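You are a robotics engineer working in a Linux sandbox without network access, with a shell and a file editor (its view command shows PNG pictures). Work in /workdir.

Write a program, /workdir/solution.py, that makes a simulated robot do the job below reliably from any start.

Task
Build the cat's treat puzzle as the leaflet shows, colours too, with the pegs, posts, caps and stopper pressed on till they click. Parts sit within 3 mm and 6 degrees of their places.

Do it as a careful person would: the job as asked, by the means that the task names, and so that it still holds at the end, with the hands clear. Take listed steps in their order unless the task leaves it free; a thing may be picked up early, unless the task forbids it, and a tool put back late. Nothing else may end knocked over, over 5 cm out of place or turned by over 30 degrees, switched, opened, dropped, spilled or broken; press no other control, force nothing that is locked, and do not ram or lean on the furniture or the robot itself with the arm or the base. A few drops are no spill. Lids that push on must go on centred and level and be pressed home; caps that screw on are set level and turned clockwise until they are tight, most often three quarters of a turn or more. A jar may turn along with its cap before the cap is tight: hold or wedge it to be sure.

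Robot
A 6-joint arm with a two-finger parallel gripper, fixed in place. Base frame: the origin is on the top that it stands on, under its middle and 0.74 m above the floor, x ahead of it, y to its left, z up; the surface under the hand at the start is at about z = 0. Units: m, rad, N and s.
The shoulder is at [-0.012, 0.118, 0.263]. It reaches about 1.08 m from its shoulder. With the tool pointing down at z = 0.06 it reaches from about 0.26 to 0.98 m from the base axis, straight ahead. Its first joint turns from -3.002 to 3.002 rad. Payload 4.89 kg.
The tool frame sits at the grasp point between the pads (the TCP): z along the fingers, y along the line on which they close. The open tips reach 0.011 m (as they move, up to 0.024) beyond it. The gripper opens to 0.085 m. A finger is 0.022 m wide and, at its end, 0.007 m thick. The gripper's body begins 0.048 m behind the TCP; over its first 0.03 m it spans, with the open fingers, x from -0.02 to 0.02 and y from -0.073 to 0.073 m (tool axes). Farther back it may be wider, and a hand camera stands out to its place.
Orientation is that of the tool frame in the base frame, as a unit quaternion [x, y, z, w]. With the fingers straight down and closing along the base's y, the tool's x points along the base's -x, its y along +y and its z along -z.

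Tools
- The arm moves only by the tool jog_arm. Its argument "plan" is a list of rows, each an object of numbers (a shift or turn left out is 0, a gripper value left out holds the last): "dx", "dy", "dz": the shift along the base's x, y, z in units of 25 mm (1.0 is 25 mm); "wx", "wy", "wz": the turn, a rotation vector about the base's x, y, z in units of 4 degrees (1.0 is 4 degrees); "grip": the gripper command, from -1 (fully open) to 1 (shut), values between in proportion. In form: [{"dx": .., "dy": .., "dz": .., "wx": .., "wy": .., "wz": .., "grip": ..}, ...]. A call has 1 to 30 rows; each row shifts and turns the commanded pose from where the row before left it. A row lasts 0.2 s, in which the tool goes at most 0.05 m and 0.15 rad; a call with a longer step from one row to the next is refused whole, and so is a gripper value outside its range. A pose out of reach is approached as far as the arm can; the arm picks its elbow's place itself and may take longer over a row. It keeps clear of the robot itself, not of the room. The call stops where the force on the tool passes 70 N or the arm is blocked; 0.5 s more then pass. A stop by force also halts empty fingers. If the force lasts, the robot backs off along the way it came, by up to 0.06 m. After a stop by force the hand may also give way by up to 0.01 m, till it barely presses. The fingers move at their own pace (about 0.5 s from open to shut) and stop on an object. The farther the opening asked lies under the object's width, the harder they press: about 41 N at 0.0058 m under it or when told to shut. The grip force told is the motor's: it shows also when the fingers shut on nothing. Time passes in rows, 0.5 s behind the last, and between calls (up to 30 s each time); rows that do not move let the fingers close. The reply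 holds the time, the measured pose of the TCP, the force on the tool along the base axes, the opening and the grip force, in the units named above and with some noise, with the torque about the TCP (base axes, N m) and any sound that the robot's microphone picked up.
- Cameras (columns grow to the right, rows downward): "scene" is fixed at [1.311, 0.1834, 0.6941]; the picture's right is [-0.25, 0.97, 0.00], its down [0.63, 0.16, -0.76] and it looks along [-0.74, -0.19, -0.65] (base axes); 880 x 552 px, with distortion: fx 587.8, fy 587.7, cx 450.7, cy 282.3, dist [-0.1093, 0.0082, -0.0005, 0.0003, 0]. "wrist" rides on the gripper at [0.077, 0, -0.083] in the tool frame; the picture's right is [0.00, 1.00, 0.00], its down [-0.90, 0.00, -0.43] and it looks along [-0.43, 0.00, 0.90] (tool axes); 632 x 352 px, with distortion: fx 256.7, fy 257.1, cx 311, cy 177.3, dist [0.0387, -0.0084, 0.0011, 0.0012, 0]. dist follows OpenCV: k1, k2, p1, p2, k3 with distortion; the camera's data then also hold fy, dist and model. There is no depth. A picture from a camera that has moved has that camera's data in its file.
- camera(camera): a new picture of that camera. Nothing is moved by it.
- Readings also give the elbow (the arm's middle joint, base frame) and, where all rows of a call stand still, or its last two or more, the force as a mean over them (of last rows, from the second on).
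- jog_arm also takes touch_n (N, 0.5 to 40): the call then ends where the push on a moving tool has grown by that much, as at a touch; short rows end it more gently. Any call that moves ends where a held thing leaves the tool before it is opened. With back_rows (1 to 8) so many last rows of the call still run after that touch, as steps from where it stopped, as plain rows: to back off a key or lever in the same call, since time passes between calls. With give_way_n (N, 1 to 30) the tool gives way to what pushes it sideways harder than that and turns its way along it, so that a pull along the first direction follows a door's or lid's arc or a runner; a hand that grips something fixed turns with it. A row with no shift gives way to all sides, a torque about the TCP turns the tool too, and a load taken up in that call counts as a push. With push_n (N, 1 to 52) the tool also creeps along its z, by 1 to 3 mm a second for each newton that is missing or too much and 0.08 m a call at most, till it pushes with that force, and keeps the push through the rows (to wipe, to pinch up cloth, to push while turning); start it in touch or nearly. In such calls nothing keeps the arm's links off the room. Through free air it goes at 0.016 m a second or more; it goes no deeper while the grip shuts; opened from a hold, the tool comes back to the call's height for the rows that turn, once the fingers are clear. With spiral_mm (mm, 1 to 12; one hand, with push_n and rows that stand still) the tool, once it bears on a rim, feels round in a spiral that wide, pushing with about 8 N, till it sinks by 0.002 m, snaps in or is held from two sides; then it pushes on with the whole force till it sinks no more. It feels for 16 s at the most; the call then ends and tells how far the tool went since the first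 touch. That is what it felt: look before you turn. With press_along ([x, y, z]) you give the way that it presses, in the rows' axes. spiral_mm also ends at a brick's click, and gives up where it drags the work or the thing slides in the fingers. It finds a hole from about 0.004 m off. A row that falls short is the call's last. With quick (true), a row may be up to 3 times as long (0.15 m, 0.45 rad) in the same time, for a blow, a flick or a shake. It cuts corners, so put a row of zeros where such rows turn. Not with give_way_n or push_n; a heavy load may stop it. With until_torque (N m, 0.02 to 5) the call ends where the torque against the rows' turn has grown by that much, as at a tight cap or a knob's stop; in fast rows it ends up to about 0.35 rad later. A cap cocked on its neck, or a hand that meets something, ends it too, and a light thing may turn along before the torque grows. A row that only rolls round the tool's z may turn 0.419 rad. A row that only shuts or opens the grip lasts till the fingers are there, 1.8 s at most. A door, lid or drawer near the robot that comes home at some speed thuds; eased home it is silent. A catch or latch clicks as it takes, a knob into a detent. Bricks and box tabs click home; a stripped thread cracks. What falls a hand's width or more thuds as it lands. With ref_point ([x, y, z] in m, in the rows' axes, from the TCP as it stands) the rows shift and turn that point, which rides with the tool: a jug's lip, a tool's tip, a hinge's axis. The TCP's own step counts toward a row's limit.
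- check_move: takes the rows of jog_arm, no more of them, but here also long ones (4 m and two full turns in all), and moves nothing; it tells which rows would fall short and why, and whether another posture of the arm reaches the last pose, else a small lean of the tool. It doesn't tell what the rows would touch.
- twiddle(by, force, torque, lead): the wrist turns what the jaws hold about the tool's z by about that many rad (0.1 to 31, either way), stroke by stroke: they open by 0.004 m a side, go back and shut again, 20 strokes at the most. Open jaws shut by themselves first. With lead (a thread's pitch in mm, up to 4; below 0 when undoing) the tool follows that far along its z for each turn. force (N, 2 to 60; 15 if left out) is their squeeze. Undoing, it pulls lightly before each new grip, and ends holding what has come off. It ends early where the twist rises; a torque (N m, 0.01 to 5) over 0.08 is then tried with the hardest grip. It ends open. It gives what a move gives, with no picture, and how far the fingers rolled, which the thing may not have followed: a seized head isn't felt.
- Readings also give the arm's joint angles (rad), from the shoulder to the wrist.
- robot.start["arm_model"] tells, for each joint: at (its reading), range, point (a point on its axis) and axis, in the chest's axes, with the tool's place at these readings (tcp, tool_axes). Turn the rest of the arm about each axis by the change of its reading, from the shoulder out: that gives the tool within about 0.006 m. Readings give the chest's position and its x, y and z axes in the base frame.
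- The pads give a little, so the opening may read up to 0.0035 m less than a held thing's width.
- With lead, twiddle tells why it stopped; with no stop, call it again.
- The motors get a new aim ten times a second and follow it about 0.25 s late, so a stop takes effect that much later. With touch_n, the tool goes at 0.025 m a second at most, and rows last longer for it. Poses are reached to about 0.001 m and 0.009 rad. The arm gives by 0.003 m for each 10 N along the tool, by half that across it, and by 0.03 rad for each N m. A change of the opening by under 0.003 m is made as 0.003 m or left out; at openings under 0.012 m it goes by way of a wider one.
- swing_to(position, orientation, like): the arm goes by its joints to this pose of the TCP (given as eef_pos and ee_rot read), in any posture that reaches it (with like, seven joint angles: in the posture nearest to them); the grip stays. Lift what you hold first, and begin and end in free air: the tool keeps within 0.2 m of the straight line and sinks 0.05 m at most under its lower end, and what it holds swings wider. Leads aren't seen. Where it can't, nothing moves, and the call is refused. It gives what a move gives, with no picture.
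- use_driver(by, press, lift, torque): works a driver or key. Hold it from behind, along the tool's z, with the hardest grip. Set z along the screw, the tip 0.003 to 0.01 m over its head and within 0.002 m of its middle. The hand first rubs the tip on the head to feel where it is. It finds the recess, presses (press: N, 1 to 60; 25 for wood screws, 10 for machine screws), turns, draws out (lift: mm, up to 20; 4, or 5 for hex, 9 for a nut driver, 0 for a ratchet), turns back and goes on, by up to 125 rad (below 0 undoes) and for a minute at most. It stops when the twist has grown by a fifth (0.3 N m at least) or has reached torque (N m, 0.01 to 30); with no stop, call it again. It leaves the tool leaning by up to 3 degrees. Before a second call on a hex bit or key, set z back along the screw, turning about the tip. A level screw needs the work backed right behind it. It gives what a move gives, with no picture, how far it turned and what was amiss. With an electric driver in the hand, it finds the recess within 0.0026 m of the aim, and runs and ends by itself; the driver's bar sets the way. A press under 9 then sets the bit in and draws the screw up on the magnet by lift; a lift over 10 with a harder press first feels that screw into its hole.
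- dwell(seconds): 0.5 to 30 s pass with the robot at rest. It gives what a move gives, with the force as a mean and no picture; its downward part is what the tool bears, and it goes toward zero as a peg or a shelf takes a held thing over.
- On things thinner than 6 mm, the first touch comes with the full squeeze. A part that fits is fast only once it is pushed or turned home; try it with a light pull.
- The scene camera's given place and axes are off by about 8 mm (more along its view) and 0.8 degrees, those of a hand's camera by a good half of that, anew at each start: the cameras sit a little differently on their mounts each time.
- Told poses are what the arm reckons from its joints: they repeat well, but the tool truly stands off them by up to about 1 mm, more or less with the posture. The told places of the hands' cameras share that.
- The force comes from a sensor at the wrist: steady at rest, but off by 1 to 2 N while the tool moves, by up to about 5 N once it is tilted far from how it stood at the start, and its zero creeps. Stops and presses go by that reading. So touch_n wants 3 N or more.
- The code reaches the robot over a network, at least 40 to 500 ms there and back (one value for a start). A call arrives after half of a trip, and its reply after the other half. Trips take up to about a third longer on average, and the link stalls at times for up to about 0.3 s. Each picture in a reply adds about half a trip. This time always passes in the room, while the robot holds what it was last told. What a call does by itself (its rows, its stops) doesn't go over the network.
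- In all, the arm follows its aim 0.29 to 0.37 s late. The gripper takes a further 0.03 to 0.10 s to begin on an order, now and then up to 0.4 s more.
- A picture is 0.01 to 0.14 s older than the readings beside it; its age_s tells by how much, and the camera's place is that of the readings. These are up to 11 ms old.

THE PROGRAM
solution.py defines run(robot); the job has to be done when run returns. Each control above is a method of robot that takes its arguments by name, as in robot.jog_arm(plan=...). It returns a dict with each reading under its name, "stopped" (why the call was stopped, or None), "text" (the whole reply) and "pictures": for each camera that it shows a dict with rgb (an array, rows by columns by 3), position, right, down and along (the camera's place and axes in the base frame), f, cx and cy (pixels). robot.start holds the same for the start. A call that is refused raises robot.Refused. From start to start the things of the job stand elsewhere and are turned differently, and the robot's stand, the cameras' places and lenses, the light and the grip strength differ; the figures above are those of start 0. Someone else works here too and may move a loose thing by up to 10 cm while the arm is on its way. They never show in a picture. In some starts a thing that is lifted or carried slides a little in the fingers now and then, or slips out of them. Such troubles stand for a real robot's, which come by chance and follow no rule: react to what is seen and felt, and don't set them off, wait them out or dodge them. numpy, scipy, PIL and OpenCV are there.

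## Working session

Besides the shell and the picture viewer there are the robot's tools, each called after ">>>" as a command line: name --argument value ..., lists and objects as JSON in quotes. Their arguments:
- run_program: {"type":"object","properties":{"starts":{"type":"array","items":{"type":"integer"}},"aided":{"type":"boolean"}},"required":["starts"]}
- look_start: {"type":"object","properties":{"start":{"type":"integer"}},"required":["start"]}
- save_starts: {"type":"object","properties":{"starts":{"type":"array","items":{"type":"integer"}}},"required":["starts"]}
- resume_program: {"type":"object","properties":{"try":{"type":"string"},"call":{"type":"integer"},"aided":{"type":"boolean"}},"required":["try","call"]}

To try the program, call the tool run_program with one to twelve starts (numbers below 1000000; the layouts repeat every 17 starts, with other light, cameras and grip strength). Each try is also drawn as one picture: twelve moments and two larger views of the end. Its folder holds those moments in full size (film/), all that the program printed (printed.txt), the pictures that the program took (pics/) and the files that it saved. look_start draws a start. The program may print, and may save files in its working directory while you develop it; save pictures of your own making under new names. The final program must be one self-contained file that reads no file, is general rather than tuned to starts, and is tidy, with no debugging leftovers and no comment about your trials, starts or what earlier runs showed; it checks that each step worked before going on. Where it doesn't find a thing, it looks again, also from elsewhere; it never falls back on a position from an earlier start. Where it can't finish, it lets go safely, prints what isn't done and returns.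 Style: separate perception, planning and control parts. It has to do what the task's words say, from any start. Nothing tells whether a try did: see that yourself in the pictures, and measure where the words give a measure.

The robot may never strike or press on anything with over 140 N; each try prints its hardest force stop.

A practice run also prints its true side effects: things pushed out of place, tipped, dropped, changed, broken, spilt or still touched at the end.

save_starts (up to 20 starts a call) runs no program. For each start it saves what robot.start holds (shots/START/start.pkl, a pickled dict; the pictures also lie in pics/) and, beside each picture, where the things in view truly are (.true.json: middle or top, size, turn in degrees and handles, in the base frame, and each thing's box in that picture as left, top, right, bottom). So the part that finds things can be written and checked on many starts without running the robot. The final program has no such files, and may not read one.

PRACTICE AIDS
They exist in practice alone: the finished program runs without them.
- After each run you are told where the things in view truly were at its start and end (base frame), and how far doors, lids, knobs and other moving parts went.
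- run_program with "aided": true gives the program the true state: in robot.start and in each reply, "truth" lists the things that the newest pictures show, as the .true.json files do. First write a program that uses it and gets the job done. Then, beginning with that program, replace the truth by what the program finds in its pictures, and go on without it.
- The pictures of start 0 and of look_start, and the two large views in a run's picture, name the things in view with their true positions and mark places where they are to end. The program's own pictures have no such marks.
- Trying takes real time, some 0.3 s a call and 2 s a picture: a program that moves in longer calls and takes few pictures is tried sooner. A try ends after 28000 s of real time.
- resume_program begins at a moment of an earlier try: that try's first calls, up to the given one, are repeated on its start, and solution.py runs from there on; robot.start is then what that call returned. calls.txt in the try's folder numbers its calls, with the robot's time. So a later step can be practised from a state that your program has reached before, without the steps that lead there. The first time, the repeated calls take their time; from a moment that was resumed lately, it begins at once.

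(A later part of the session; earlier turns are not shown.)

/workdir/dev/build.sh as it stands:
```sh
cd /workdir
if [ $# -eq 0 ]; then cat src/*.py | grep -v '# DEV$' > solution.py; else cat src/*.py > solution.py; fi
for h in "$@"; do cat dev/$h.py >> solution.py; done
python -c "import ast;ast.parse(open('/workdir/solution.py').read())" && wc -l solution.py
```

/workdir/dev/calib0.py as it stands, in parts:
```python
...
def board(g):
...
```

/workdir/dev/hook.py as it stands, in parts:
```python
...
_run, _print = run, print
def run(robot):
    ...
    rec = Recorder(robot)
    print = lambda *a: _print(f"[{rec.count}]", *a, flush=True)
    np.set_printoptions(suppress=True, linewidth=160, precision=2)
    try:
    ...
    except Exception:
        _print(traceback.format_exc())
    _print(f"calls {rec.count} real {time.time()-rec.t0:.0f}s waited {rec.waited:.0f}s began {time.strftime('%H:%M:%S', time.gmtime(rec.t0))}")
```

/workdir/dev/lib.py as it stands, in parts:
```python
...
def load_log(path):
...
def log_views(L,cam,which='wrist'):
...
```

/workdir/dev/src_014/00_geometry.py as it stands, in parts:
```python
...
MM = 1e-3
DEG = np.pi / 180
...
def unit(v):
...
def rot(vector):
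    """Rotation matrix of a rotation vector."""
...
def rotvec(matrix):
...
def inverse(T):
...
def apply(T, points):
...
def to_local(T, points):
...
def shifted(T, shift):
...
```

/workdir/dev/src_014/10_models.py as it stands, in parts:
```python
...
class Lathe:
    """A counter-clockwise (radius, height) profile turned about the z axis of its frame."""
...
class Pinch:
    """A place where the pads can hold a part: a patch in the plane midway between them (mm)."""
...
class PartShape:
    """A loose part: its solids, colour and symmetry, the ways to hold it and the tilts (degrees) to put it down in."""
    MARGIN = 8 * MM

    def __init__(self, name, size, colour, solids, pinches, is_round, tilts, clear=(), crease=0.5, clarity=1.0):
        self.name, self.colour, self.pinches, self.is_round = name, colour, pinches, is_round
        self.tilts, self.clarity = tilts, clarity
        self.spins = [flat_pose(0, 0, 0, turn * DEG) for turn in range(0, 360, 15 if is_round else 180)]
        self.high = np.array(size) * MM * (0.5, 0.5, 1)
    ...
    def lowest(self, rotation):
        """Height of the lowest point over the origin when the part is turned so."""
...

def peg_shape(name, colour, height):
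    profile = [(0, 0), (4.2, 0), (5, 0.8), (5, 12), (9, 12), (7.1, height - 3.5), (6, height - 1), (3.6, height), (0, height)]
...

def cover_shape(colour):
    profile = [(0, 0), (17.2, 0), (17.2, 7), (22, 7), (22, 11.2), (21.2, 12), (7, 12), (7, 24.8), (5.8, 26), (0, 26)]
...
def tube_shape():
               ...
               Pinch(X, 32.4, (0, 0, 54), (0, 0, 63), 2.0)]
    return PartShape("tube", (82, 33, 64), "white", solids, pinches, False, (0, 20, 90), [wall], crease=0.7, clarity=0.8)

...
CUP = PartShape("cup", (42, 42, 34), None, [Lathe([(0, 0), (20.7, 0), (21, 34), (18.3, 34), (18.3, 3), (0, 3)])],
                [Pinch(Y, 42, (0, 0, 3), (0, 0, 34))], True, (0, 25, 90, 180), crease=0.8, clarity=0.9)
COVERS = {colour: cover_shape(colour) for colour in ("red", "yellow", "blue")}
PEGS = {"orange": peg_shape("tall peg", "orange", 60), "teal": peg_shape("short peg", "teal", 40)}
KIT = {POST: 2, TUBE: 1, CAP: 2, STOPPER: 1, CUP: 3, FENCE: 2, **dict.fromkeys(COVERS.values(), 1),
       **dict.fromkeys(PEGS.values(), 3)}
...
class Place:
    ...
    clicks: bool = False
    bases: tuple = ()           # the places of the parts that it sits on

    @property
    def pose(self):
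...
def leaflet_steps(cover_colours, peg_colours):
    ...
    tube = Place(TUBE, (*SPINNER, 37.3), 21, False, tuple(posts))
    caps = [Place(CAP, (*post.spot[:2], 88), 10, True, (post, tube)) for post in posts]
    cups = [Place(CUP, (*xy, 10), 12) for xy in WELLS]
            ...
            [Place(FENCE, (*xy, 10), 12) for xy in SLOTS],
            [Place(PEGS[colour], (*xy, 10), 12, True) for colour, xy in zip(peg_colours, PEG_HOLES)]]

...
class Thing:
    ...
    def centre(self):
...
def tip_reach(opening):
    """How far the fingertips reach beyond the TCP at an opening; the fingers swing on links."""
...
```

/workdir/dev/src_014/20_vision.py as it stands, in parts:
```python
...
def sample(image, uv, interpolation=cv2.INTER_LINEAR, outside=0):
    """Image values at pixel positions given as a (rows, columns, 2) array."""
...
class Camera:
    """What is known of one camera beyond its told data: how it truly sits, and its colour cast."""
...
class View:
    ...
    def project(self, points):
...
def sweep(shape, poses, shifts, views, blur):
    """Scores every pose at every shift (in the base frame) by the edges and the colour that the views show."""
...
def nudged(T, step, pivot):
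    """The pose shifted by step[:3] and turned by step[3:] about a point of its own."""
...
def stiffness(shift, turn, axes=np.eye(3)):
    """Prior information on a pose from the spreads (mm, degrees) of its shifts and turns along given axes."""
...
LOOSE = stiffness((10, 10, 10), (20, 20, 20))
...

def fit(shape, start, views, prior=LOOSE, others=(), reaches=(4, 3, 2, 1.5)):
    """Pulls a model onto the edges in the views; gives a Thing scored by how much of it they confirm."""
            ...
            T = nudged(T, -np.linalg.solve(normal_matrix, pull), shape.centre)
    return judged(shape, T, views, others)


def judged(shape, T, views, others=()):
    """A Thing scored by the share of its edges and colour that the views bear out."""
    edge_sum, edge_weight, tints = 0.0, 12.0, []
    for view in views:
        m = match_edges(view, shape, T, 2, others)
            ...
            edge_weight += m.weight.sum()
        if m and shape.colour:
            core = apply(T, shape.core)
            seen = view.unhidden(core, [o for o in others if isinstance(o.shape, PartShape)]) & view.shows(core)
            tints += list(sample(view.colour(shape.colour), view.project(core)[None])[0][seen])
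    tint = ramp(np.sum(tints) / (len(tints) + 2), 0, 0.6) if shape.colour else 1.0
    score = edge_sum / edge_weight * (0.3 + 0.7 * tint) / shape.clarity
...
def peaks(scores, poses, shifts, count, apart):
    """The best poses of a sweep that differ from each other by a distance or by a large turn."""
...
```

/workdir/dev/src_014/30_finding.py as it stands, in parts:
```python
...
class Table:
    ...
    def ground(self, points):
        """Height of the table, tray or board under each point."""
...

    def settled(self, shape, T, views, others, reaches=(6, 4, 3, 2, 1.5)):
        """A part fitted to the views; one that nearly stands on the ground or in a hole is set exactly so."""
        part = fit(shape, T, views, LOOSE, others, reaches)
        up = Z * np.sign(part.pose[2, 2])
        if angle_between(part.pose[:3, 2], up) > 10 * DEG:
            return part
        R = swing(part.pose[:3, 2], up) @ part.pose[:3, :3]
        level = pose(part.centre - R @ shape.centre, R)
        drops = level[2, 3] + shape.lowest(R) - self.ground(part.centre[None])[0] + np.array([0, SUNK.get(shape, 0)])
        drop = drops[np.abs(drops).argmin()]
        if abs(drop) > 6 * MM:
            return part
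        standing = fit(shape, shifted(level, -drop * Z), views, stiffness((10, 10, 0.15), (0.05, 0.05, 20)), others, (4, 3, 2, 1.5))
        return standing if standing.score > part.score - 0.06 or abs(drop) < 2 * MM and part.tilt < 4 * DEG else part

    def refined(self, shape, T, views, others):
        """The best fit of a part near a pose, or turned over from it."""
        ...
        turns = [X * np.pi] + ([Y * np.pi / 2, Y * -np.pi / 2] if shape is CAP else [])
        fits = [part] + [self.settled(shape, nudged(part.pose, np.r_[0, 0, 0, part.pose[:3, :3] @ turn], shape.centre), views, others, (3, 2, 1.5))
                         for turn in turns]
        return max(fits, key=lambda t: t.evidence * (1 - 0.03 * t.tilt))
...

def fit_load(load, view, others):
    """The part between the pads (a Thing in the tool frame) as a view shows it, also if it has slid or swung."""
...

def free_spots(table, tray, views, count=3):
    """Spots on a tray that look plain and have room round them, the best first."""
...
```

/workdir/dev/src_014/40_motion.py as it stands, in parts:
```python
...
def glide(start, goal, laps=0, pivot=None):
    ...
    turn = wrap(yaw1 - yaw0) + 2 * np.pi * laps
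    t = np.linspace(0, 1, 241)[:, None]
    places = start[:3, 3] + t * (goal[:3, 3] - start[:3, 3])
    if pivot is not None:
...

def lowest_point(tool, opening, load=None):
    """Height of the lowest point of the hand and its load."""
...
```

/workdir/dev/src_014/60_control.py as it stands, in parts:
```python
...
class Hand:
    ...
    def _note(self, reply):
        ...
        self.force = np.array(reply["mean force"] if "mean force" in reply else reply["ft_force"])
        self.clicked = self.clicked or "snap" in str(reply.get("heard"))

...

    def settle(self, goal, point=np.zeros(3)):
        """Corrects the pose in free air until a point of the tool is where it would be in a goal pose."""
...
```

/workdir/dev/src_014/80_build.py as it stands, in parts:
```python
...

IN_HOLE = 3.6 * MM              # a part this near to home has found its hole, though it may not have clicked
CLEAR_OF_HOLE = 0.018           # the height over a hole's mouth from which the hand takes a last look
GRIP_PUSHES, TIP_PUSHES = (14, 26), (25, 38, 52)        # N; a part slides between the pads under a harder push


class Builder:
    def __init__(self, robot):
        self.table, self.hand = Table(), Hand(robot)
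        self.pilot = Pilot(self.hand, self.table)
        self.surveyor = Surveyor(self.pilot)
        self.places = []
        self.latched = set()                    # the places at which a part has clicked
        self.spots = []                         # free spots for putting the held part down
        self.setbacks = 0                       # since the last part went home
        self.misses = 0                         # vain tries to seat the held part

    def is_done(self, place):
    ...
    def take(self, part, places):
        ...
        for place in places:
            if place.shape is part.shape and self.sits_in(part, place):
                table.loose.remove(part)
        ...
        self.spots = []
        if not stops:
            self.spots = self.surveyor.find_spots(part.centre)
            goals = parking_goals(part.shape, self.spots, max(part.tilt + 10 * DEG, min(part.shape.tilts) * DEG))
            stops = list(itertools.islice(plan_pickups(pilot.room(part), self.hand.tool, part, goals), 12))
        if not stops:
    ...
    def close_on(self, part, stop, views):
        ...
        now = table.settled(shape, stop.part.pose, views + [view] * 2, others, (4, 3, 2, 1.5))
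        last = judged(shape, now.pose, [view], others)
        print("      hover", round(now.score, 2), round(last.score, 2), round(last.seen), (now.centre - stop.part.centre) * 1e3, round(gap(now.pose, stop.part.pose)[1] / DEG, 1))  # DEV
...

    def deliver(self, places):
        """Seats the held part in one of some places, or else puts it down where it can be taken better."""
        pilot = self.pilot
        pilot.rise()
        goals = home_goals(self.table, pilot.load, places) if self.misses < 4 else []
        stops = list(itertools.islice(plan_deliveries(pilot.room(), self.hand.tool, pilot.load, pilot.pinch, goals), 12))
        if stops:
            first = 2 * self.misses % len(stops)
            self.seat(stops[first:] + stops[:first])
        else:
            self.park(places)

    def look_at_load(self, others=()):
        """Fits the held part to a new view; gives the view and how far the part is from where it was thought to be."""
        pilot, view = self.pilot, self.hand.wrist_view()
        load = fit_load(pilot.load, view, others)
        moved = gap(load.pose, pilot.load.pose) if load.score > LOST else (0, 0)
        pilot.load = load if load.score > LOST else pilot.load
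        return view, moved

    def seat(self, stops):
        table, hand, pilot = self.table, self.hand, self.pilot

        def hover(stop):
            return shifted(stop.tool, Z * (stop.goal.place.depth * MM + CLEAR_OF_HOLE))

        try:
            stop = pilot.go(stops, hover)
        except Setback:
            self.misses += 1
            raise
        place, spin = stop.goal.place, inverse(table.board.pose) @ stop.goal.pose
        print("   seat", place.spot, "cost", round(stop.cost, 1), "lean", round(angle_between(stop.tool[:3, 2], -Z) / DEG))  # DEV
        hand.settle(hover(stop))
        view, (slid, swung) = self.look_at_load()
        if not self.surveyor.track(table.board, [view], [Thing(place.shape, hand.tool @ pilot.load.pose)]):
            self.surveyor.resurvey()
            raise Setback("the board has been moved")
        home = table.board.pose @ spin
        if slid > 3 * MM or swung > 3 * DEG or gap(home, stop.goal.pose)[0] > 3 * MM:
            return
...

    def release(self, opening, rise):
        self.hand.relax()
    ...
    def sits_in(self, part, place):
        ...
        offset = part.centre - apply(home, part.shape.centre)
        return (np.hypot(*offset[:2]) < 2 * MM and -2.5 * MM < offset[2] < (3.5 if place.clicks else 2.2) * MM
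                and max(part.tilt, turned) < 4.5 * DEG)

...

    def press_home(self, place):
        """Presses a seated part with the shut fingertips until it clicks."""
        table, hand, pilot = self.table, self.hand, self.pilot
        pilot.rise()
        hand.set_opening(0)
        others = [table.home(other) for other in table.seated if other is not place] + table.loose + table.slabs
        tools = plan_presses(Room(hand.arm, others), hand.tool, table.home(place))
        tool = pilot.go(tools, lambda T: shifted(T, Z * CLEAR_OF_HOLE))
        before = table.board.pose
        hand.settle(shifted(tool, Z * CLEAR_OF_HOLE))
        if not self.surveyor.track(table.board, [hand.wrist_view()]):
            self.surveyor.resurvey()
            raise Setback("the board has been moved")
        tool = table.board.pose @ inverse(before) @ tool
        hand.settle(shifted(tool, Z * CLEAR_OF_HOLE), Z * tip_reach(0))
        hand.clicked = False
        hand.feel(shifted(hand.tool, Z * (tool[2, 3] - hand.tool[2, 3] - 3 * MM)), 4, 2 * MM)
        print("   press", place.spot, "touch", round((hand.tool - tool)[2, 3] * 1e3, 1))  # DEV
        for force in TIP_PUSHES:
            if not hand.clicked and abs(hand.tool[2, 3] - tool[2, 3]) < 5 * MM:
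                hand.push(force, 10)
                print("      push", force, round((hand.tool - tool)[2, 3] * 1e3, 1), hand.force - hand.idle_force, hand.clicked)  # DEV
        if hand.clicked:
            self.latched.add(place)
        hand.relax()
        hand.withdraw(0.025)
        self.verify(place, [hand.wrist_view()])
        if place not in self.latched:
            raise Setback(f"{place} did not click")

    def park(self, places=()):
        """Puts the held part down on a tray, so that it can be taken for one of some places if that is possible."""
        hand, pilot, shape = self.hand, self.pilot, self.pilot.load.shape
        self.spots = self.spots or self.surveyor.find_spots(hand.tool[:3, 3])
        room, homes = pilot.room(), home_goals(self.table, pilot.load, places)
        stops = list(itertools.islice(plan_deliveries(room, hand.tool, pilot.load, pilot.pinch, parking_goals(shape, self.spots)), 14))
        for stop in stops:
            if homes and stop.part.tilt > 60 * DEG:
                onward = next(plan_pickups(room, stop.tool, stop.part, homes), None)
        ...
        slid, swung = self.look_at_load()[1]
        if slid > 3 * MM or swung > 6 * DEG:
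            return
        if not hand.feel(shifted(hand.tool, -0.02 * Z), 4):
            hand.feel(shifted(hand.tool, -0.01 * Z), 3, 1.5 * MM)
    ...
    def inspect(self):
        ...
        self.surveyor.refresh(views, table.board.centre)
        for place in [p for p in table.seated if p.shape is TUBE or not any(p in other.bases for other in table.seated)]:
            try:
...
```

View /workdir/dev/z.png

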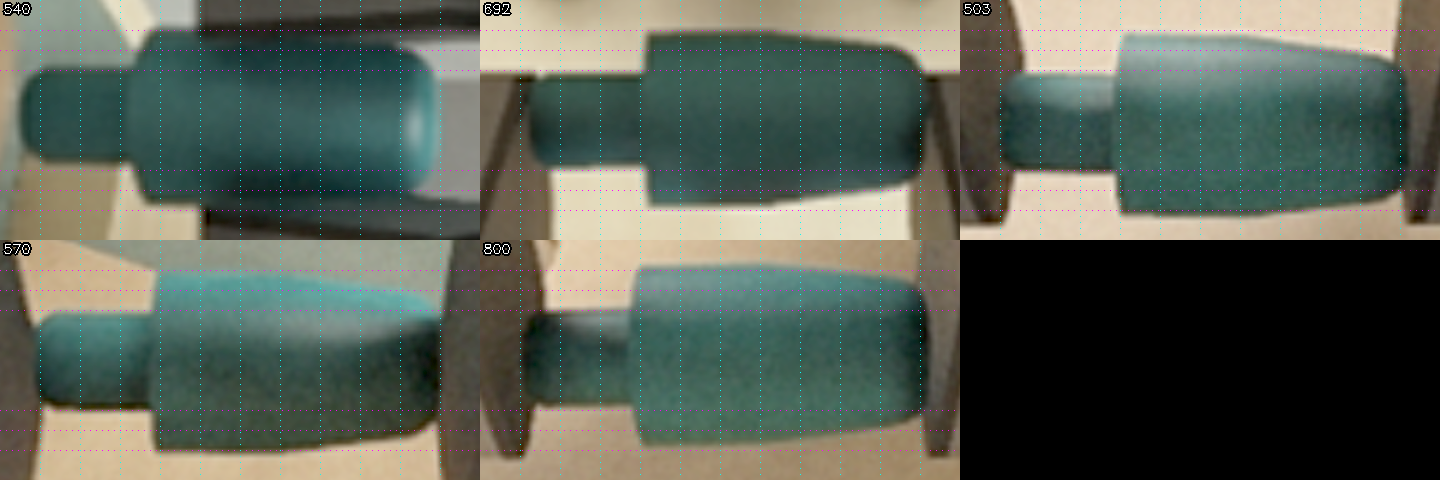

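```bash
cd /workdir; python - <<'EOF'
import re
def sub(path, old, new, count=1):
    s=open(path).read()
    assert s.count(old)>=1, (path, old[:60])
    if count==1: assert s.count(old)==1, (path, old[:60], s.count(old))
    open(path,'w').write(s.replace(old,new))
open('dev/sub.py','w').write('''def sub(path, old, new, count=1):
    path='/workdir/src/'+path
    s=open(path).read()
    assert s.count(old)==count, (path, old[:70], s.count(old))
    open(path,'w').write(s.replace(old,new))
def between(path, start, end, new):
    path='/workdir/src/'+path
    s=open(path).read()
    assert s.count(start)==1, (path, start, s.count(start))
    i=s.index(start); j=s.index(end,i+len(start)) if end else len(s)
    open(path,'w').write(s[:i]+new+s[j:])
''')
exec(open('dev/sub.py').read())
M='10_models.py'
sub(M,'''    """A loose part: its solids, colour and symmetry, the ways to hold it and the tilts (degrees) to put it down in."""''',
'''    """A loose part: its solids, colour and symmetry, the ways to hold it, and the tilts (degrees) that it is put down
    in and that it rests in on a level face."""''')
sub(M,"is_round, tilts, clear=(), crease=0.5, clarity=1.0):","is_round, tilts, rests=(0, 180), clear=(), crease=0.5, clarity=1.0):")
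sub(M,"        self.tilts, self.clarity = tilts, clarity\n","        self.tilts, self.rests, self.clarity = tilts, np.array(rests) * DEG, clarity\n")
between(M,"def peg_shape(","def cover_shape",'''def peg_shape(name, colour, height, lying_tilt):
    profile = [(0, 0), (3.4, 0), (4.8, 1.5), (4.8, 12), (9, 12), (9, 24), (7.05, height - 3), (6.2, height - 0.9), (4.4, height),
               (0, height)]
    pinches = [Pinch(Y, 18, (0, 0, 13), (0, 0, height - 4))]
    pinches += [Pinch(line, height, (-3, -3, height / 2), (3, 3, height / 2), 1.0) for line in (Z, -Z)]
    return PartShape(name, (18, 18, height), colour, [Lathe(profile)], pinches, True, (90,), (0, lying_tilt))


''')
sub(M,"(0, 20, 90), [wall], crease","(0, 20, 90), clear=[wall], crease")
sub(M,'"orange", 60), "teal": peg_shape("short peg", "teal", 40)}','"orange", 60, 93.4), "teal": peg_shape("short peg", "teal", 40, 90)}')
sub(M,"True, (0, 25, 90, 180), crease=0.8, clarity=0.9)","True, (0, 25, 90, 180), (0, 90, 180), crease=0.8, clarity=0.9)")
sub(M,'''    bases: tuple = ()           # the places of the parts that it sits on
''','''    bases: tuple = ()           # the places of the parts that it sits on
    catch: float = 3.6          # once it is this near to home (mm) it is in its hole, though it may not have clicked
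''')
sub(M,"(*post.spot[:2], 88), 10, True","(*post.spot[:2], 90), 8, True")
sub(M,"(*xy, 10), 12, True) for colour","(*xy, 10), 12, True, catch=8) for colour")

V='20_vision.py'
sub(V,"def fit(shape, start, views, prior=LOOSE, others=(), reaches=(4, 3, 2, 1.5)):","def fit(shape, start, views, prior=LOOSE, others=(), reaches=(4, 3, 2, 1.5), shaded=False):")
sub(V,"    return judged(shape, T, views, others)\n","    return judged(shape, T, views, others, shaded)\n")
sub(V,'''def judged(shape, T, views, others=()):
    """A Thing scored by the share of its edges and colour that the views bear out."""
    edge_sum, edge_weight, tints = 0.0, 12.0, []
''','''def judged(shape, T, views, others=(), shaded=False):
    """A Thing scored by the share of its edges, and unless the hand shades it of its colour, that the views bear out."""
    edge_sum, edge_weight, tints, colour = 0.0, 12.0, [], None if shaded else shape.colour
''')
sub(V,"        if m and shape.colour:\n","        if m and colour:\n")
sub(V,"sample(view.colour(shape.colour), view.project(core)","sample(view.colour(colour), view.project(core)")
sub(V,"0, 0.6) if shape.colour else 1.0","0, 0.6) if colour else 1.0")

F='30_finding.py'
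between(F,"    def settled(","    def refined(",'''    def settled(self, shape, T, views, others, reaches=(6, 4, 3, 2, 1.5)):
        """A part fitted to the views; one that nearly rests on the ground or stands in a hole is set exactly so."""
        part = fit(shape, T, views, LOOSE, others, reaches)
        rest = shape.rests[np.abs(shape.rests - part.tilt).argmin()]
        if abs(part.tilt - rest) > 10 * DEG:
            return part
        R = rot(unit(np.cross(Z, part.pose[:3, 2])) * (rest - part.tilt)) @ part.pose[:3, :3]
        level = pose(part.centre - R @ shape.centre, R)
        drops = level[2, 3] + shape.lowest(R) - self.ground(part.centre[None])[0] + np.array([0, 0 if rest else SUNK.get(shape, 0)])
        drop = drops[np.abs(drops).argmin()]
        if abs(drop) > 6 * MM:
            return part
        resting = fit(shape, shifted(level, -drop * Z), views, stiffness((10, 10, 0.15), (0.05, 0.05, 20)), others, (4, 3, 2, 1.5))
        return resting if resting.score > part.score - 0.06 or abs(drop) < 2 * MM and abs(part.tilt - rest) < 4 * DEG else part

''')
between(F,"def fit_load(","def free_spots",'''def fit_load(load, view):
    """The part between the pads (a Thing in the tool frame) as a view shows it, also if it has slid or swung.

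    One view does not tell how far off the part is, so a slide is taken to go downward as far as the view allows."""
    shape, start, line = load.shape, view.tool @ load.pose, view.tool[:3, 1]
    across, down = unit(np.cross(line, apply(start, shape.centre) - view.eye)), line * line[2] - Z
    slide = unit(across + 6 * down * (down @ across))
    axes = np.c_[slide, line, np.cross(slide, line)]
    pivot = to_local(start, apply(view.tool, Z * (tip_reach(view.opening) - 6 * MM)))
    shifts = np.outer(np.arange(-20, 21) * MM, slide)

    def best_of(turns, prior):
        poses = [nudged(start, np.r_[0, 0, 0, line * turn * DEG], pivot) for turn in turns]
        guesses = [start] + [T for _, T in peaks(sweep(shape, poses, shifts, [view], 2.5), poses, shifts, 3, 0.003)]
        return max((fit(shape, T, [view], prior, shaded=True) for T in guesses),
                   key=lambda t: t.score - 8 * np.linalg.norm(t.centre - apply(start, shape.centre)))

    slid = best_of([0], stiffness((2, 0.15, 0.15), (0.1, 0.4, 0.1), axes))
    swung = best_of(range(-40, 41, 4), stiffness((2, 0.15, 0.15), (0.1, 5, 0.1), axes))
    print("      load", round(slid.score, 2), to_local(view.tool, slid.centre) * 1e3 - load.centre * 1e3, "| swung", round(swung.score, 2), to_local(view.tool, swung.centre) * 1e3 - load.centre * 1e3, round(rotvec(swung.pose[:3, :3] @ start[:3, :3].T) @ line / DEG, 1), round(slid.seen))  # DEV
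    best = swung if swung.score > slid.score + 0.17 else slid
    return Thing(shape, inverse(view.tool) @ best.pose, best.score)


''')

P='40_motion.py'
between(P,"    t = np.linspace(0, 1, 241)[:, None]\n","def lowest_point",'''
    def between(count):
        t = np.linspace(0, 1, count + 1)[:, None]
        places = start[:3, 3] + t * (goal[:3, 3] - start[:3, 3])
        if pivot is not None:
            a, b = (np.log(complex(*(T[:2, 3] - pivot[:2]))) for T in (start, goal))
            arc = np.exp(a + t[:, 0] * (b - a))
            places[:, :2] = np.c_[arc.real, arc.imag] + pivot[:2]
        return places, Rotation.from_rotvec(lean0 + t * (lean1 - lean0)) * Rotation.from_rotvec((yaw0 + t * turn) * Z)

    places, turns = between(60)
    effort = max(np.linalg.norm(np.diff(places, axis=0), axis=1).max() / ROW_SHIFT,
                 (turns[1:] * turns[:-1].inv()).magnitude().max() / ROW_TURN)
    places, turns = between(int(np.ceil(60 * effort - 0.001)))
    return [pose(place, R @ DOWN) for place, R in zip(places[1:], turns.as_matrix()[1:])]


''')
EOF
cat > dev/t_load.py <<'EOF'
exec(open('/workdir/dev/lib.py').read())
SH={s.name:s for s in KIT}
for run_ in sys.argv[1:]:
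    L=load_log(run_);caps=pickle.load(open(run_+'/loads.pkl','rb'))
    cam=Camera();cam.mount=caps[0]['mount'];cam.gains=caps[0]['gains'];cam.calibrated=True
    V={v.call:v for v in log_views(L,cam)};prev=None
    for c in caps:
        fresh=prev is None or not np.allclose(prev,c['prior']);prev=c['post']
        if fresh:
            print(c['call'],c['shape'][:8],end='');fit_load(Thing(SH[c['shape']],c['prior']),V[c['call']])
EOF
export OMP_NUM_THREADS=1; python dev/t_load.py runs/014_start6 runs/014_start11 | tr -s ' '
```

```text
58 post load 0.71 [0.66 0.1 3.16] | swung 0.65 [0.29 0.07 1.26] 0.5 97
90 post load 0.7 [-0.21 0.38 -1. ] | swung 0.69 [-0.19 0.38 -0.83] 0.3 87
123 tube load 0.68 [-0.69 0.22 -0.48] | swung 0.73 [-1.64 0.17 1.94] -0.6 335
153 cap load 0.48 [-0.23 0.05 -1.19] | swung 0.51 [ 0.65 -0.01 -2.39] 18.4 70
190 cap load 0.44 [-0.11 -0.04 -0.43] | swung 0.63 [-1.53 0.09 1.04] -16.3 70
226 stopper load 0.54 [-0.17 0.03 -0.38] | swung 0.73 [-1.75 -0.09 2.08] -1.6 72
257 cup load 0.72 [-0.02 0.03 -0.16] | swung 0.73 [-0.03 0.04 -0.15] -0.8 165
286 cup load 0.68 [ 0.02 -0. -0.15] | swung 0.7 [ 0. -0.01 -0.15] -0.8 160
321 cup load 0.59 [0.06 0.36 0.52] | swung 0.6 [0.04 0.38 0.47] -0.8 161
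351 yellow c load 0.57 [0.04 0.06 0.26] | swung 0.58 [0.02 0.05 0.11] 0.7 75
415 blue cov load 0.62 [-0.06 0.05 0.02] | swung 0.65 [-0.87 -0.01 1.43] -1.6 95
446 red cove load 0.67 [0.06 0.02 0.33] | swung 0.67 [0.05 0.01 0.3 ] 0.2 75
477 fence load 0.7 [ 0.05 -0.05 0.72] | swung 0.7 [ 0.01 -0.05 0.4 ] -0.1 102
509 fence load 0.69 [0.11 0.02 0.99] | swung 0.7 [0.2 0.02 1.6 ] 1.2 97
540 short pe load 0.63 [0.3 0.1 0.31] | swung 0.62 [0.32 0.1 0.32] 0.8 57
597 tall peg load 0.48 [0.07 0.08 0.43] | swung 0.49 [0.08 0.08 0.44] -0.0 68
692 short pe load 0.53 [0.06 0.05 0.23] | swung 0.56 [-0.48 0.12 1.02] -12.0 66
718 short pe load 0.35 [-1.97 0.11 0.52] | swung 0.45 [1.76 0. 0.37] 29.0 47
777 tall peg load 0.27 [-0.01 0.21 -0.07] | swung 0.3 [-0.52 0.25 1.11] -4.1 75
806 tall peg load 0.34 [-0.83 0.21 0.2 ] | swung 0.41 [-8.95 0.03 2.76] 15.7 64
862 short pe load 0.36 [0.1 0.06 0.55] | swung 0.35 [0.16 0.06 0.8 ] -1.7 60
900 tall peg load 0.59 [-1.2 0.05 0.29] | swung 0.62 [-1.29 0.08 0.33] -0.7 70
908 tall peg load 0.64 [-1.37 0.17 0.33] | swung 0.65 [-1.42 0.18 0.36] -0.4 67
968 tall peg load 0.65 [0.2 0.14 1.05] | swung 0.64 [0.2 0.14 1.01] -0.2 64
1065 tall peg load 0.66 [0.27 0.16 1.55] | swung 0.67 [0.28 0.17 1.51] 0.1 82
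1091 tall peg load 0.31 [0.47 0.05 0.34] | swung 0.42 [0.94 0.1 8.91] -40.9 69
1099 tall peg load 0.26 [0.32 0.03 0.22] | swung 0.24 [0.38 0.01 0.25] 1.3 69
1108 tall peg load 0.33 [-0.25 0.09 -0.18] | swung 0.36 [-0.18 0.13 -0.12] -4.5 70
1122 tall peg load 0.58 [-0.71 0.21 -0.55] | swung 0.6 [-0.66 0.22 -0.51] 1.8 75
1171 short pe load 0.52 [0.04 0.11 0.26] | swung 0.49 [0.04 0.12 0.23] -0.7 60
1180 short pe load 0.42 [0.07 0.11 0.36] | swung 0.42 [0.09 0.09 0.48] 1.2 60
59 post load 0.72 [ 0.04 -0.11 0.37] | swung 0.74 [ 0.01 -0.11 0.19] -1.0 177
93 post load 0.73 [ 0.17 -0.09 0.6 ] | swung 0.74 [ 0.16 -0.09 0.48] -0.5 182
123 tube load 0.6 [ 0.07 0.1 -0.37] | swung 0.6 [ 0.07 0.11 -0.39] -0.2 348
154 cap load 0.46 [-0.04 0.09 0.03] | swung 0.6 [-0.46 0.06 0.87] -13.8 70
193 cap load 0.61 [0.11 0.06 0.93] | swung 0.63 [0.1 0.07 0.92] -1.6 70
224 stopper load 0.62 [0.18 0.11 0.89] | swung 0.62 [-0.24 0.14 1.5 ] -2.2 68
253 cup load 0.64 [ 0.13 0.05 -0.04] | swung 0.65 [ 0.1 0.06 -0.02] -0.8 164
281 cup load 0.61 [ 0.01 0.19 -0.58] | swung 0.63 [-0.01 0.17 -0.57] -0.9 164
315 cup load 0.67 [-0.22 0.09 -1.1 ] | swung 0.68 [-0.23 0.08 -1.1 ] -0.4 165
343 yellow c load 0.67 [ 0.2 -0.15 0.76] | swung 0.68 [ 0.2 -0.14 0.84] -0.9 77
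371 blue cov load 0.52 [ 0.11 -0.24 0.57] | swung 0.54 [ 0.11 -0.25 0.69] -0.9 70
403 red cove load 0.62 [-0.05 -0.21 -0.02] | swung 0.66 [-0.65 -0.2 1.02] -0.8 77
433 fence load 0.61 [ 0.01 -0.25 0.01] | swung 0.62 [ 0.01 -0.25 0.05] -0.5 148
465 fence load 0.7 [ 0.21 -0.05 1.56] | swung 0.7 [ 0.2 -0.04 1.64] 0.6 146
503 short pe load 0.6 [ 0.08 -0.17 0.6 ] | swung 0.6 [ 0.34 -0.18 0.34] 12.0 70
570 short pe load 0.67 [0.07 0.05 0.17] | swung 0.69 [ 0.26 0.03 -0.04] -8.0 67
617 short pe load 0.5 [ 0.21 0.06 -0.07] | swung 0.63 [-1.05 0.02 0.21] -3.7 41
668 short pe load 0.51 [-0.99 0.04 0.18] | swung 0.52 [-1.39 0.03 0.25] -2.1 49
702 tall peg load 0.49 [ 0.07 -0.23 0.4 ] | swung 0.49 [ 0.09 -0.22 0.5 ] 0.6 71
800 short pe load 0.56 [-0.12 -0.13 -0.69] | swung 0.56 [-0.12 -0.13 -0.68] -0.0 67
826 short pe load 0.39 [ 0.68 -0.04 0.2 ] | swung 0.51 [-0.02 -0.1 0.07] -3.3 39
895 short pe load 0.48 [-1.17 -0.09 0.27] | swung 0.52 [-2.31 -0.05 -0.47] -5.9 48
939 tall peg load 0.69 [-0.03 -0.36 -0.14] | swung 0.71 [-0.03 -0.33 0.07] -1.7 78
966 short pe load 0.47 [ 0.55 -0.2 0.43] | swung 0.52 [ 1.66 -0.17 -0.16] 7.4 63
976 short pe load 0.58 [ 1.27 -0.04 0.94] | swung 0.59 [ 1.37 -0.04 1. ] 1.4 60
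985 short pe load 0.59 [ 1.17 -0.16 0.88] | swung 0.64 [ 1.23 -0.16 0.92] 3.6 62
995 short pe load 0.43 [ 1.15 -0.13 0.88] | swung 0.52 [ 1.32 -0.15 1. ] 4.8 62
```

```bash
cd /workdir; python - <<'EOF'
exec(open('dev/sub.py').read())
sub('30_finding.py',"swung.score > slid.score + 0.17 else","swung.score > 1.35 * slid.score + 0.1 else")
C='60_control.py'
sub(C,'''    def settle(self, goal, point''','''    def tap(self, over, depth, force):
        """Rises, moves to a pose and goes down from there by some depth, or until something pushes back."""
        way = [shifted(self.tool, Z * (over[2, 3] - self.tool[2, 3]) * share) for share in (0.5, 1)]
        self._jog(self._rows([way, [over]]) + [STILL])
        self.feel(shifted(self.tool, -depth * Z), force, 2.5 * MM)

    def settle(self, goal, point''')
sub(C,'''        self.clicked = self.clicked or''','''        self.squeeze = reply["finger_force"]
        self.clicked = self.clicked or''')
B='80_build.py'
between(B,"IN_HOLE = ","class Builder",'''CLEAR_OF_HOLE = 0.018           # the height over a hole's mouth from which the hand takes a last look
TIP_PUSHES = (25, 38, 52)       # N
GRIP_PUSHES = (0.35, 0.62, 0.78)    # as shares of the grip's force; a part slides between the pads under a harder push
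TAPS = np.array([(2, 0), (-2, 0), (1, 1.7), (-1, -1.7), (-1, 1.7), (1, -1.7), (4, 0), (-4, 0), (3, 1.7), (-3, -1.7),
                 (3, -1.7), (-3, 1.7)]) * MM        # along the pads and across them


''')
sub(B,'''        self.latched = set()                    # the places at which a part has clicked
''','''        self.latched = set()                    # the places at which a part has clicked
        self.stuck = set()                      # those at which pressing did not get it home
''')
sub(B,'''            if place.shape is part.shape and self.sits_in(part, place):''','''            if place.shape is part.shape and place not in self.stuck and self.sits_in(part, place):''')
sub(B,"last = judged(shape, now.pose, [view], others)","last = judged(shape, now.pose, [view], others, shaded=True)")
between(B,"    def deliver(self","    def release(",'''    def deliver(self, places):
        """Seats the held part in one of some places, or else puts it down where it can be taken better."""
        pilot = self.pilot
        pilot.rise()
        goals = home_goals(self.table, pilot.load, places)
        stops = list(itertools.islice(plan_deliveries(pilot.room(), self.hand.tool, pilot.load, pilot.pinch, goals), 12))
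        if (self.misses == 3 or not stops) and self.park(places):
            return
        if not stops:
            raise Setback(f"there is no room to set the {pilot.load.shape.name} down")
        first = 2 * self.misses % len(stops)
        self.seat(stops[first:] + stops[:first])

    def look_at_load(self):
        """Fits the held part to a new view; gives the view and how far the part is from where it was thought to be."""
        pilot, view = self.pilot, self.hand.wrist_view()
        self.check_load()
        if not pilot.load:
            raise Setback("the hand is empty")
        load = fit_load(pilot.load, view)
        moved = (np.linalg.norm(load.centre - pilot.load.centre), gap(load.pose, pilot.load.pose)[1]) if load.score > LOST else (0, 0)
        pilot.load = load if load.score > LOST else pilot.load
        return view, moved

    def seat(self, stops):
        table, hand, pilot = self.table, self.hand, self.pilot

        def hover(stop):
            return shifted(stop.tool, Z * (stop.goal.place.depth * MM + CLEAR_OF_HOLE))

        try:
            stop = pilot.go(stops, hover)
        except Setback:
            self.misses += 1
            raise
        place, spin = stop.goal.place, inverse(table.board.pose) @ stop.goal.pose
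        print("   seat", place.spot, "cost", round(stop.cost, 1), "lean", round(angle_between(stop.tool[:3, 2], -Z) / DEG))  # DEV
        hand.settle(hover(stop))
        view, (slid, swung) = self.look_at_load()
        if not self.surveyor.track(table.board, [view], [Thing(place.shape, hand.tool @ pilot.load.pose)]):
            self.surveyor.resurvey()
            raise Setback("the board has been moved")
        home = table.board.pose @ spin
        if slid > 3 * MM or swung > 3 * DEG or gap(home, stop.goal.pose)[0] > 3 * MM:
            return
        self.misses += 1
        self.insert(place, home)
        self.release(stop.opening, stop.hover[2, 3] - stop.tool[2, 3])
        table.seated.append(place)
        self.stuck.discard(place)
        if hand.clicked and place.clicks:
            self.latched.add(place)
        else:
            self.verify(place, [hand.wrist_view()])
        self.setbacks = 0

    def insert(self, place, home):
        """Lowers the held part into its hole, feels for the hole if it meets the rim, and pushes it home."""
        hand, held, is_peg = self.hand, self.pilot.load.pose, place.shape in PEGS.values()
        tool = home @ inverse(held)

        def height():
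            return (hand.tool @ held)[2, 3] - home[2, 3]

        def descend(to, force, step):
            return hand.feel(shifted(hand.tool, Z * (to - height())), force, step)

        hand.clicked = False
        hand.settle(shifted(tool, Z * height()), held[:3, 3])
        print("      aim error", (hand.tool @ held - home)[:2, 3] * 1e3, rotvec((hand.tool @ held)[:3, :3] @ home[:3, :3].T) / DEG)  # DEV
        if not descend(place.depth * MM + 4 * MM, 5, 5 * MM):
            descend(-4 * MM, 11 if is_peg else 4, 2 * MM)
        print("      touch", round(height() * 1e3, 1), hand.force - hand.idle_force, hand.clicked)  # DEV
        found = height() < place.catch * MM
        if not found and height() < place.depth * MM + 6 * MM:
            found = self.tap_for_hole(tool, place) if is_peg else self.circle_for_hole(tool, place)
        self.check_load()
        if not found or not self.pilot.load:
            hand.relax()
            raise Setback(f"the {place.shape.name} did not go into its place")
        for share in GRIP_PUSHES if place.clicks else GRIP_PUSHES[:1]:
            if not hand.clicked and height() > -3 * MM:
                hand.push(share * hand.squeeze)
                print("      push", round(share * hand.squeeze), round(height() * 1e3, 1), hand.force - hand.idle_force, hand.clicked)  # DEV

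    def circle_for_hole(self, home, place):
        """Rubs the held part round on the rim of its hole; home is the hand's pose with the part in place."""
        hand, rim = self.hand, self.hand.tool[2, 3]
        hand.push(10, 5, spiral_mm=4)
        print("      SPIRAL", (hand.tool - home)[:3, 3] * 1e3, hand.force - hand.idle_force, hand.clicked, str(hand.reply["stopped"])[17:50])  # DEV
        return hand.tool[2, 3] < max(home[2, 3] + place.catch * MM, rim - place.depth * MM + 2.5 * MM)

    def tap_for_hole(self, home, place):
        """Sets a peg down here and there round its hole, since rubbing would swing it between the pads."""
        hand, across = self.hand, unit(home[:3, 1] * (1, 1, 0))
        over, taps = shifted(home, Z * (hand.tool[2, 3] - home[2, 3] + 8 * MM)), [(hand.tool[2, 3], np.zeros(3))]
        for offset in TAPS @ (np.cross(across, Z), across):
            hand.tap(shifted(over, offset), 0.016, 11)
            taps.append((hand.tool[2, 3], offset))
            print("      tap", offset[:2] * 1e3, (hand.tool - home)[:3, 3] * 1e3, hand.force - hand.idle_force, hand.clicked)  # DEV
            (lowest, best), highest = min(taps, key=lambda tap: tap[0]), max(height for height, _ in taps)
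            if hand.clicked or lowest < max(home[2, 3] + place.catch * MM, highest - 4 * MM):
                if best is not offset:
                    hand.tap(shifted(over, best), 0.016, 11)
                return hand.tool[2, 3] < lowest + 2 * MM
        return False

''')
sub(B,'''        return (np.hypot(*offset[:2]) < 2 * MM and -2.5 * MM < offset[2] < (3.5 if place.clicks else 2.2) * MM
                and max(part.tilt, turned) < 4.5 * DEG)''','''        slack = place.catch / 3.6 if place.clicks else 0.65
        return (np.hypot(*offset[:2]) < max(2, 1.7 * slack) * MM and -2.5 * MM < offset[2] < 3.5 * slack * MM
                and max(part.tilt, turned) < max(4.5, 3.3 * slack) * DEG)''')
sub(B,"others, (3, 2, 1.5))\n        print(\"      verify\"","others, (3, 2, 1.5), shaded=True)\n        print(\"      verify\"")
between(B,"    def press_home(","    def park(",'''    def press_home(self, place):
        """Presses a seated part with the shut fingertips until it clicks."""
        table, hand, pilot = self.table, self.hand, self.pilot
        pilot.rise()
        hand.set_opening(0)
        others = [table.home(other) for other in table.seated if other is not place] + table.loose + table.slabs
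        tools = plan_presses(Room(hand.arm, others), hand.tool, table.home(place))
        tool = pilot.go(tools, lambda T: shifted(T, Z * CLEAR_OF_HOLE))
        before = table.board.pose
        hand.settle(shifted(tool, Z * CLEAR_OF_HOLE))
        if not self.surveyor.track(table.board, [hand.wrist_view()]):
            self.surveyor.resurvey()
            raise Setback("the board has been moved")
        tool = table.board.pose @ inverse(before) @ tool
        hand.settle(shifted(tool, Z * CLEAR_OF_HOLE), Z * tip_reach(0))
        hand.clicked = False
        touched = hand.feel(shifted(hand.tool, Z * (tool[2, 3] - hand.tool[2, 3] - 4 * MM)), 4, 2 * MM)
        print("   press", place.spot, "touch", round((hand.tool - tool)[2, 3] * 1e3, 1))  # DEV
        for force in TIP_PUSHES if touched else ():
            if not hand.clicked and -3 * MM < hand.tool[2, 3] - tool[2, 3] < (place.catch + 1) * MM:
                hand.push(force, 10)
                print("      push", force, round((hand.tool - tool)[2, 3] * 1e3, 1), hand.force - hand.idle_force, hand.clicked)  # DEV
        is_home = hand.clicked or touched and abs(hand.tool[2, 3] - tool[2, 3]) < 2 * MM
        hand.relax()
        hand.withdraw(0.025)
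        if not hand.clicked:
            self.verify(place, [hand.wrist_view()])
        if is_home:
            self.latched.add(place)
            return
        self.stuck.add(place)
        table.seated.remove(place)
        table.loose.append(table.home(place))
        raise Setback(f"{place} did not click")

''')
sub(B,'''        """Puts the held part down on a tray, so that it can be taken for one of some places if that is possible."""''',
'''        """Puts the held part down on a tray, if possible so that it can be taken for one of some places; tells whether
        there is a way to."""''')
sub(B,'''        for stop in stops:
            if homes and stop.part.tilt''','''        if not stops:
            return False
        for stop in stops:
            if homes and stop.part.tilt''')
sub(B,'''        if slid > 3 * MM or swung > 6 * DEG:
            return
''','''        if slid > 3 * MM or swung > 6 * DEG:
            return True
''')
sub(B,'''        self.spots = []

    def let_go''','''        self.spots = []
        return True

    def let_go''')
sub(B,'''        for place in [p for p in table.seated if p.shape is TUBE or not any(p in other.bases for other in table.seated)]:''',
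'''        for place in [p for p in table.seated if p not in self.latched and not any(p in other.bases for other in table.seated)]:''')
EOF
sh dev/build.sh hook; export OMP_NUM_THREADS=1; python -c "
import solution" && wc -l solution.py
```

```text
2557 solution.py
2557 solution.py
```

```bash
cd /workdir; python - <<'EOF'
s=open('dev/hook.py').read()
s=s.replace('''    print = lambda *a: _print(f"[{rec.count}]", *a, flush=True)
''','''    trace = open("trace.txt", "w")
    def print(*a):
        _print(f"[{rec.count}]", *a, flush=True, file=trace)
        if str(a[0]).startswith(("not done", "the puzzle", "giving")): _print(str(a[0])[:60])
''')
s=s.replace("_print(traceback.format_exc())","_print(traceback.format_exc()[-500:]); _print(traceback.format_exc(), file=trace, flush=True)")
open('dev/hook.py','w').write(s)
EOF
sh dev/build.sh hook; tail -20 solution.py; rm -rf dev/src_015; cp -r src dev/src_015; df -h /workdir | tail -1; du -sh runs
```

```text
2560 solution.py
            except self.robot.Refused as e:
                self.save(name, args, "refused " + str(e)); print("REFUSED", name, e); raise
            self.waited += time.time() - t
            self.save(name, args, reply)
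            return reply
        return call
_run, _print = run, print
def run(robot):
    global print
    rec = Recorder(robot)
    trace = open("trace.txt", "w")
    def print(*a):
        _print(f"[{rec.count}]", *a, flush=True, file=trace)
        if str(a[0]).startswith(("not done", "the puzzle", "giving")): _print(str(a[0])[:60])
    np.set_printoptions(suppress=True, linewidth=160, precision=2)
    try:
        _run(rec)
    except Exception:
        _print(traceback.format_exc()[-500:]); _print(traceback.format_exc(), file=trace, flush=True)
    _print(f"calls {rec.count} real {time.time()-rec.t0:.0f}s waited {rec.waited:.0f}s began {time.strftime('%H:%M:%S', time.gmtime(rec.t0))}")
/dev/vda        252G  2.3G   79G   3% /
797M	runs
```

>>> run_program --starts '[0,1,2,3,4,5,7,9,10,12,15,16]' --aided true

```text
start 0: the simulator could not run this start; take another

start 1: the simulator could not run this start; take another

start 2: the simulator could not run this start; take another

start 3: the simulator could not run this start; take another

start 4: the program ran to its end; ended at 1459 s after 714 calls; force stops 0; side effects: none; picture: runs/015_start4/film.png
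truly, at the start (base frame, m): cat puzzle board middle [0.583, -0.031, 0.011], turned 49.0 degrees; treat cup middle [0.211, -0.232, 0.017], turned 174.0 degrees; red cup cover middle [0.241, -0.156, 0.013], turned 78.0 degrees; treat cup middle [0.376, -0.274, 0.035], turned 45.0 degrees; yellow cup cover middle [0.369, -0.164, 0.031], turned 45.0 degrees; treat cup middle [0.428, -0.223, 0.035], turned 45.0 degrees; blue cup cover middle [0.266, -0.267, 0.031], turned 45.0 degrees; wavy fence middle [0.915, 0.086, 0.026], turned 46.0 degrees; wavy fence middle [0.879, 0.12, 0.026], turned 46.0 degrees; treat tube middle [0.985, 0.155, 0.05], turned -46.0 degrees; tall peg middle [0.424, -0.407, 0.036], turned 45.0 degrees; short peg middle [0.385, -0.368, 0.026], turned 45.0 degrees; tall peg middle [0.428, -0.326, 0.036], turned 45.0 degrees; short peg middle [0.43, -0.464, 0.009], turned 24.0 degrees; tall peg middle [0.47, -0.284, 0.036], turned 45.0 degrees; short peg middle [0.494, -0.393, 0.009], turned -43.0 degrees
truly, at the end (base frame, m): cat puzzle board middle [0.584, -0.032, 0.011], turned 50.0 degrees; treat cup middle [0.54, 0.012, 0.027], turned -62.0 degrees; red cup cover middle [0.454, -0.089, 0.05], turned 144.0 degrees; treat cup middle [0.497, -0.038, 0.027], turned 123.0 degrees; yellow cup cover middle [0.497, -0.038, 0.05], turned 48.0 degrees; treat cup middle [0.455, -0.089, 0.027], turned 39.0 degrees; blue cup cover middle [0.54, 0.012, 0.05], turned 98.0 degrees; wavy fence middle [0.655, 0.011, 0.03], turned 50.0 degrees; wavy fence middle [0.694, -0.024, 0.03], turned 50.0 degrees; treat tube middle [0.61, 0.085, 0.069], turned -130.0 degrees; tall peg middle [0.571, -0.081, 0.04], turned 30.0 degrees; short peg middle [0.542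, -0.116, 0.03], turned -41.0 degrees; tall peg middle [0.583, -0.151, 0.04], turned 111.0 degrees; short peg middle [0.553, -0.186, 0.03], turned -99.0 degrees; tall peg middle [0.512, -0.151, 0.04], turned 45.0 degrees; short peg middle [0.613, -0.116, 0.03], turned 170.0 degrees
the puzzle is built
calls 714 real 2967s waited 2100s began 20:44:03

start 5: the simulator could not run this start; take another

start 7: the program ran to its end; ended at 2490 s after 1412 calls; force stops 0; side effects: puzzle peg6 on the floor; picture: runs/015_start7/film.png
truly, at the start (base frame, m): cat puzzle board middle [0.419, -0.466, 0.011], turned 1.0 degrees; treat cup middle [0.049, -0.46, 0.035], turned 0.0 degrees; red cup cover middle [0.112, -0.295, 0.013], turned -57.0 degrees; treat cup middle [0.122, -0.46, 0.035], turned 0.0 degrees; yellow cup cover middle [0.195, -0.377, 0.031], turned 0.0 degrees; treat cup middle [0.206, -0.454, 0.035], turned 98.0 degrees; blue cup cover middle [0.092, -0.375, 0.031], turned 2.0 degrees; wavy fence middle [0.748, -0.568, 0.026], turned 1.0 degrees; wavy fence middle [0.747, -0.518, 0.026], turned 1.0 degrees; treat tube middle [0.801, -0.45, 0.05], turned 1.0 degrees; tall peg middle [0.241, -0.624, 0.008], turned -7.0 degrees; short peg middle [0.196, -0.632, 0.009], turned -21.0 degrees; tall peg middle [0.122, -0.533, 0.036], turned 0.0 degrees; short peg middle [0.104, -0.637, 0.009], turned -115.0 degrees; tall peg middle [0.182, -0.533, 0.036], turned 0.0 degrees; short peg middle [0.182, -0.587, 0.026], turned 0.0 degrees
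truly, at the end (base frame, m): cat puzzle board middle [0.418, -0.464, 0.011], turned 2.0 degrees; treat cup middle [0.353, -0.404, 0.027], turned -12.0 degrees; red cup cover middle [0.286, -0.407, 0.05], turned -44.0 degrees; treat cup middle [0.287, -0.407, 0.027], turned -12.0 degrees; yellow cup cover middle [0.353, -0.405, 0.05], turned -11.0 degrees; treat cup middle [0.419, -0.402, 0.027], turned 85.0 degrees; blue cup cover middle [0.42, -0.402, 0.05], turned 50.0 degrees; wavy fence middle [0.496, -0.487, 0.03], turned 2.0 degrees; wavy fence middle [0.499, -0.539, 0.03], turned 2.0 degrees; treat tube middle [0.521, -0.404, 0.069], turned 2.0 degrees; tall peg middle [0.328, -0.543, 0.04], turned 145.0 degrees; short peg middle [0.326, -0.489, 0.03], turned -164.0 degrees; tall peg middle [0.373, -0.488, 0.04], turned -25.0 degrees; short peg middle [0.282, -0.545, 0.03], turned 115.0 degrees; tall peg middle [0.281, -0.491, 0.04], turned -14.0 degrees; forked post middle [0.555, -0.402, 0.053], turned 2.0 degrees
not done: the short peg at (-46, -76) mm on the board
calls 1412 real 3963s waited 2933s began 20:43:26

start 9: the simulator could not run this start; take another

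start 10: the simulator could not run this start; take another

start 12: the simulator could not run this start; take another

start 15: the simulator could not run this start; take another

start 16: the simulator could not run this start; take another
```

```bash
cd /workdir; for d in runs/015_*; do echo $d $(ls $d | tr '\n' ' ') $(tail -1 $d/trace.txt 2>/dev/null | cut -c1-80); done; free -m; nproc; ps aux --sort=-rss | head -5 | cut -c1-160; dmesg 2>/dev/null | tail -5
```

```text
runs/015_start0 log.pkl pics printed.txt solution.py trace.txt [38] tray 0.89 0.81 [-322.28 17.43 -0.65] 4
runs/015_start1 log.pkl pics printed.txt solution.py trace.txt [31] tray 0.86 0.76 [326.8 -11. 0.29] 4
runs/015_start10 log.pkl pics printed.txt solution.py trace.txt [39] tray 0.86 0.9 [-313.84 17.45 0.66] 4
runs/015_start12 log.pkl pics printed.txt solution.py trace.txt [38] tray 0.85 0.83 [342.27 -24.8 -0.65] 4
runs/015_start15 log.pkl pics printed.txt solution.py trace.txt [41] tray 0.82 0.85 [-313. 7.93 0.23] 4
runs/015_start16 log.pkl pics printed.txt solution.py trace.txt [43] tray 0.78 0.83 [299.75 -53.82 -0.33] 4
runs/015_start2 log.pkl pics printed.txt solution.py trace.txt [40] tray 0.84 0.76 [-320.92 -27.16 0.91] 4
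runs/015_start3 log.pkl pics printed.txt solution.py trace.txt [40] tray 0.86 0.82 [-320.95 -23.08 0.58] 4
runs/015_start4 calls.txt film film.png log.pkl pics printed.txt solution.py trace.txt [714] the puzzle is built
runs/015_start5 log.pkl pics printed.txt solution.py trace.txt [38] tray 0.82 0.81 [-319.05 14.05 0.39] 4
runs/015_start7 calls.txt film film.png log.pkl pics printed.txt solution.py trace.txt [1412] not done: the short peg at (-46, -76) mm on the board
runs/015_start9 log.pkl pics printed.txt solution.py trace.txt [41] tray 0.86 0.77 [304.92 -54.95 0.22] 4
               total        used        free      shared  buff/cache   available
Mem:            3984         280        3792          13          70        3704
Swap:              0           0           0
2
USER       PID %CPU %MEM    VSZ   RSS TTY      STAT START   TIME COMMAND
root         1  0.5  0.3  65716 13576 ?        S<Ll 17:55   1:23 /process_api --firecracker-init --addr 0.0.0.0:2024 --max-ws-buffer-size 32768 --block-local-co
agent    15892  0.0  0.1   7112  4216 ?        R    21:57   0:00 ps aux --sort=-rss
agent    15814  0.0  0.0   6148  3416 ?        S    21:57   0:00 bash /dev/fd/3
```

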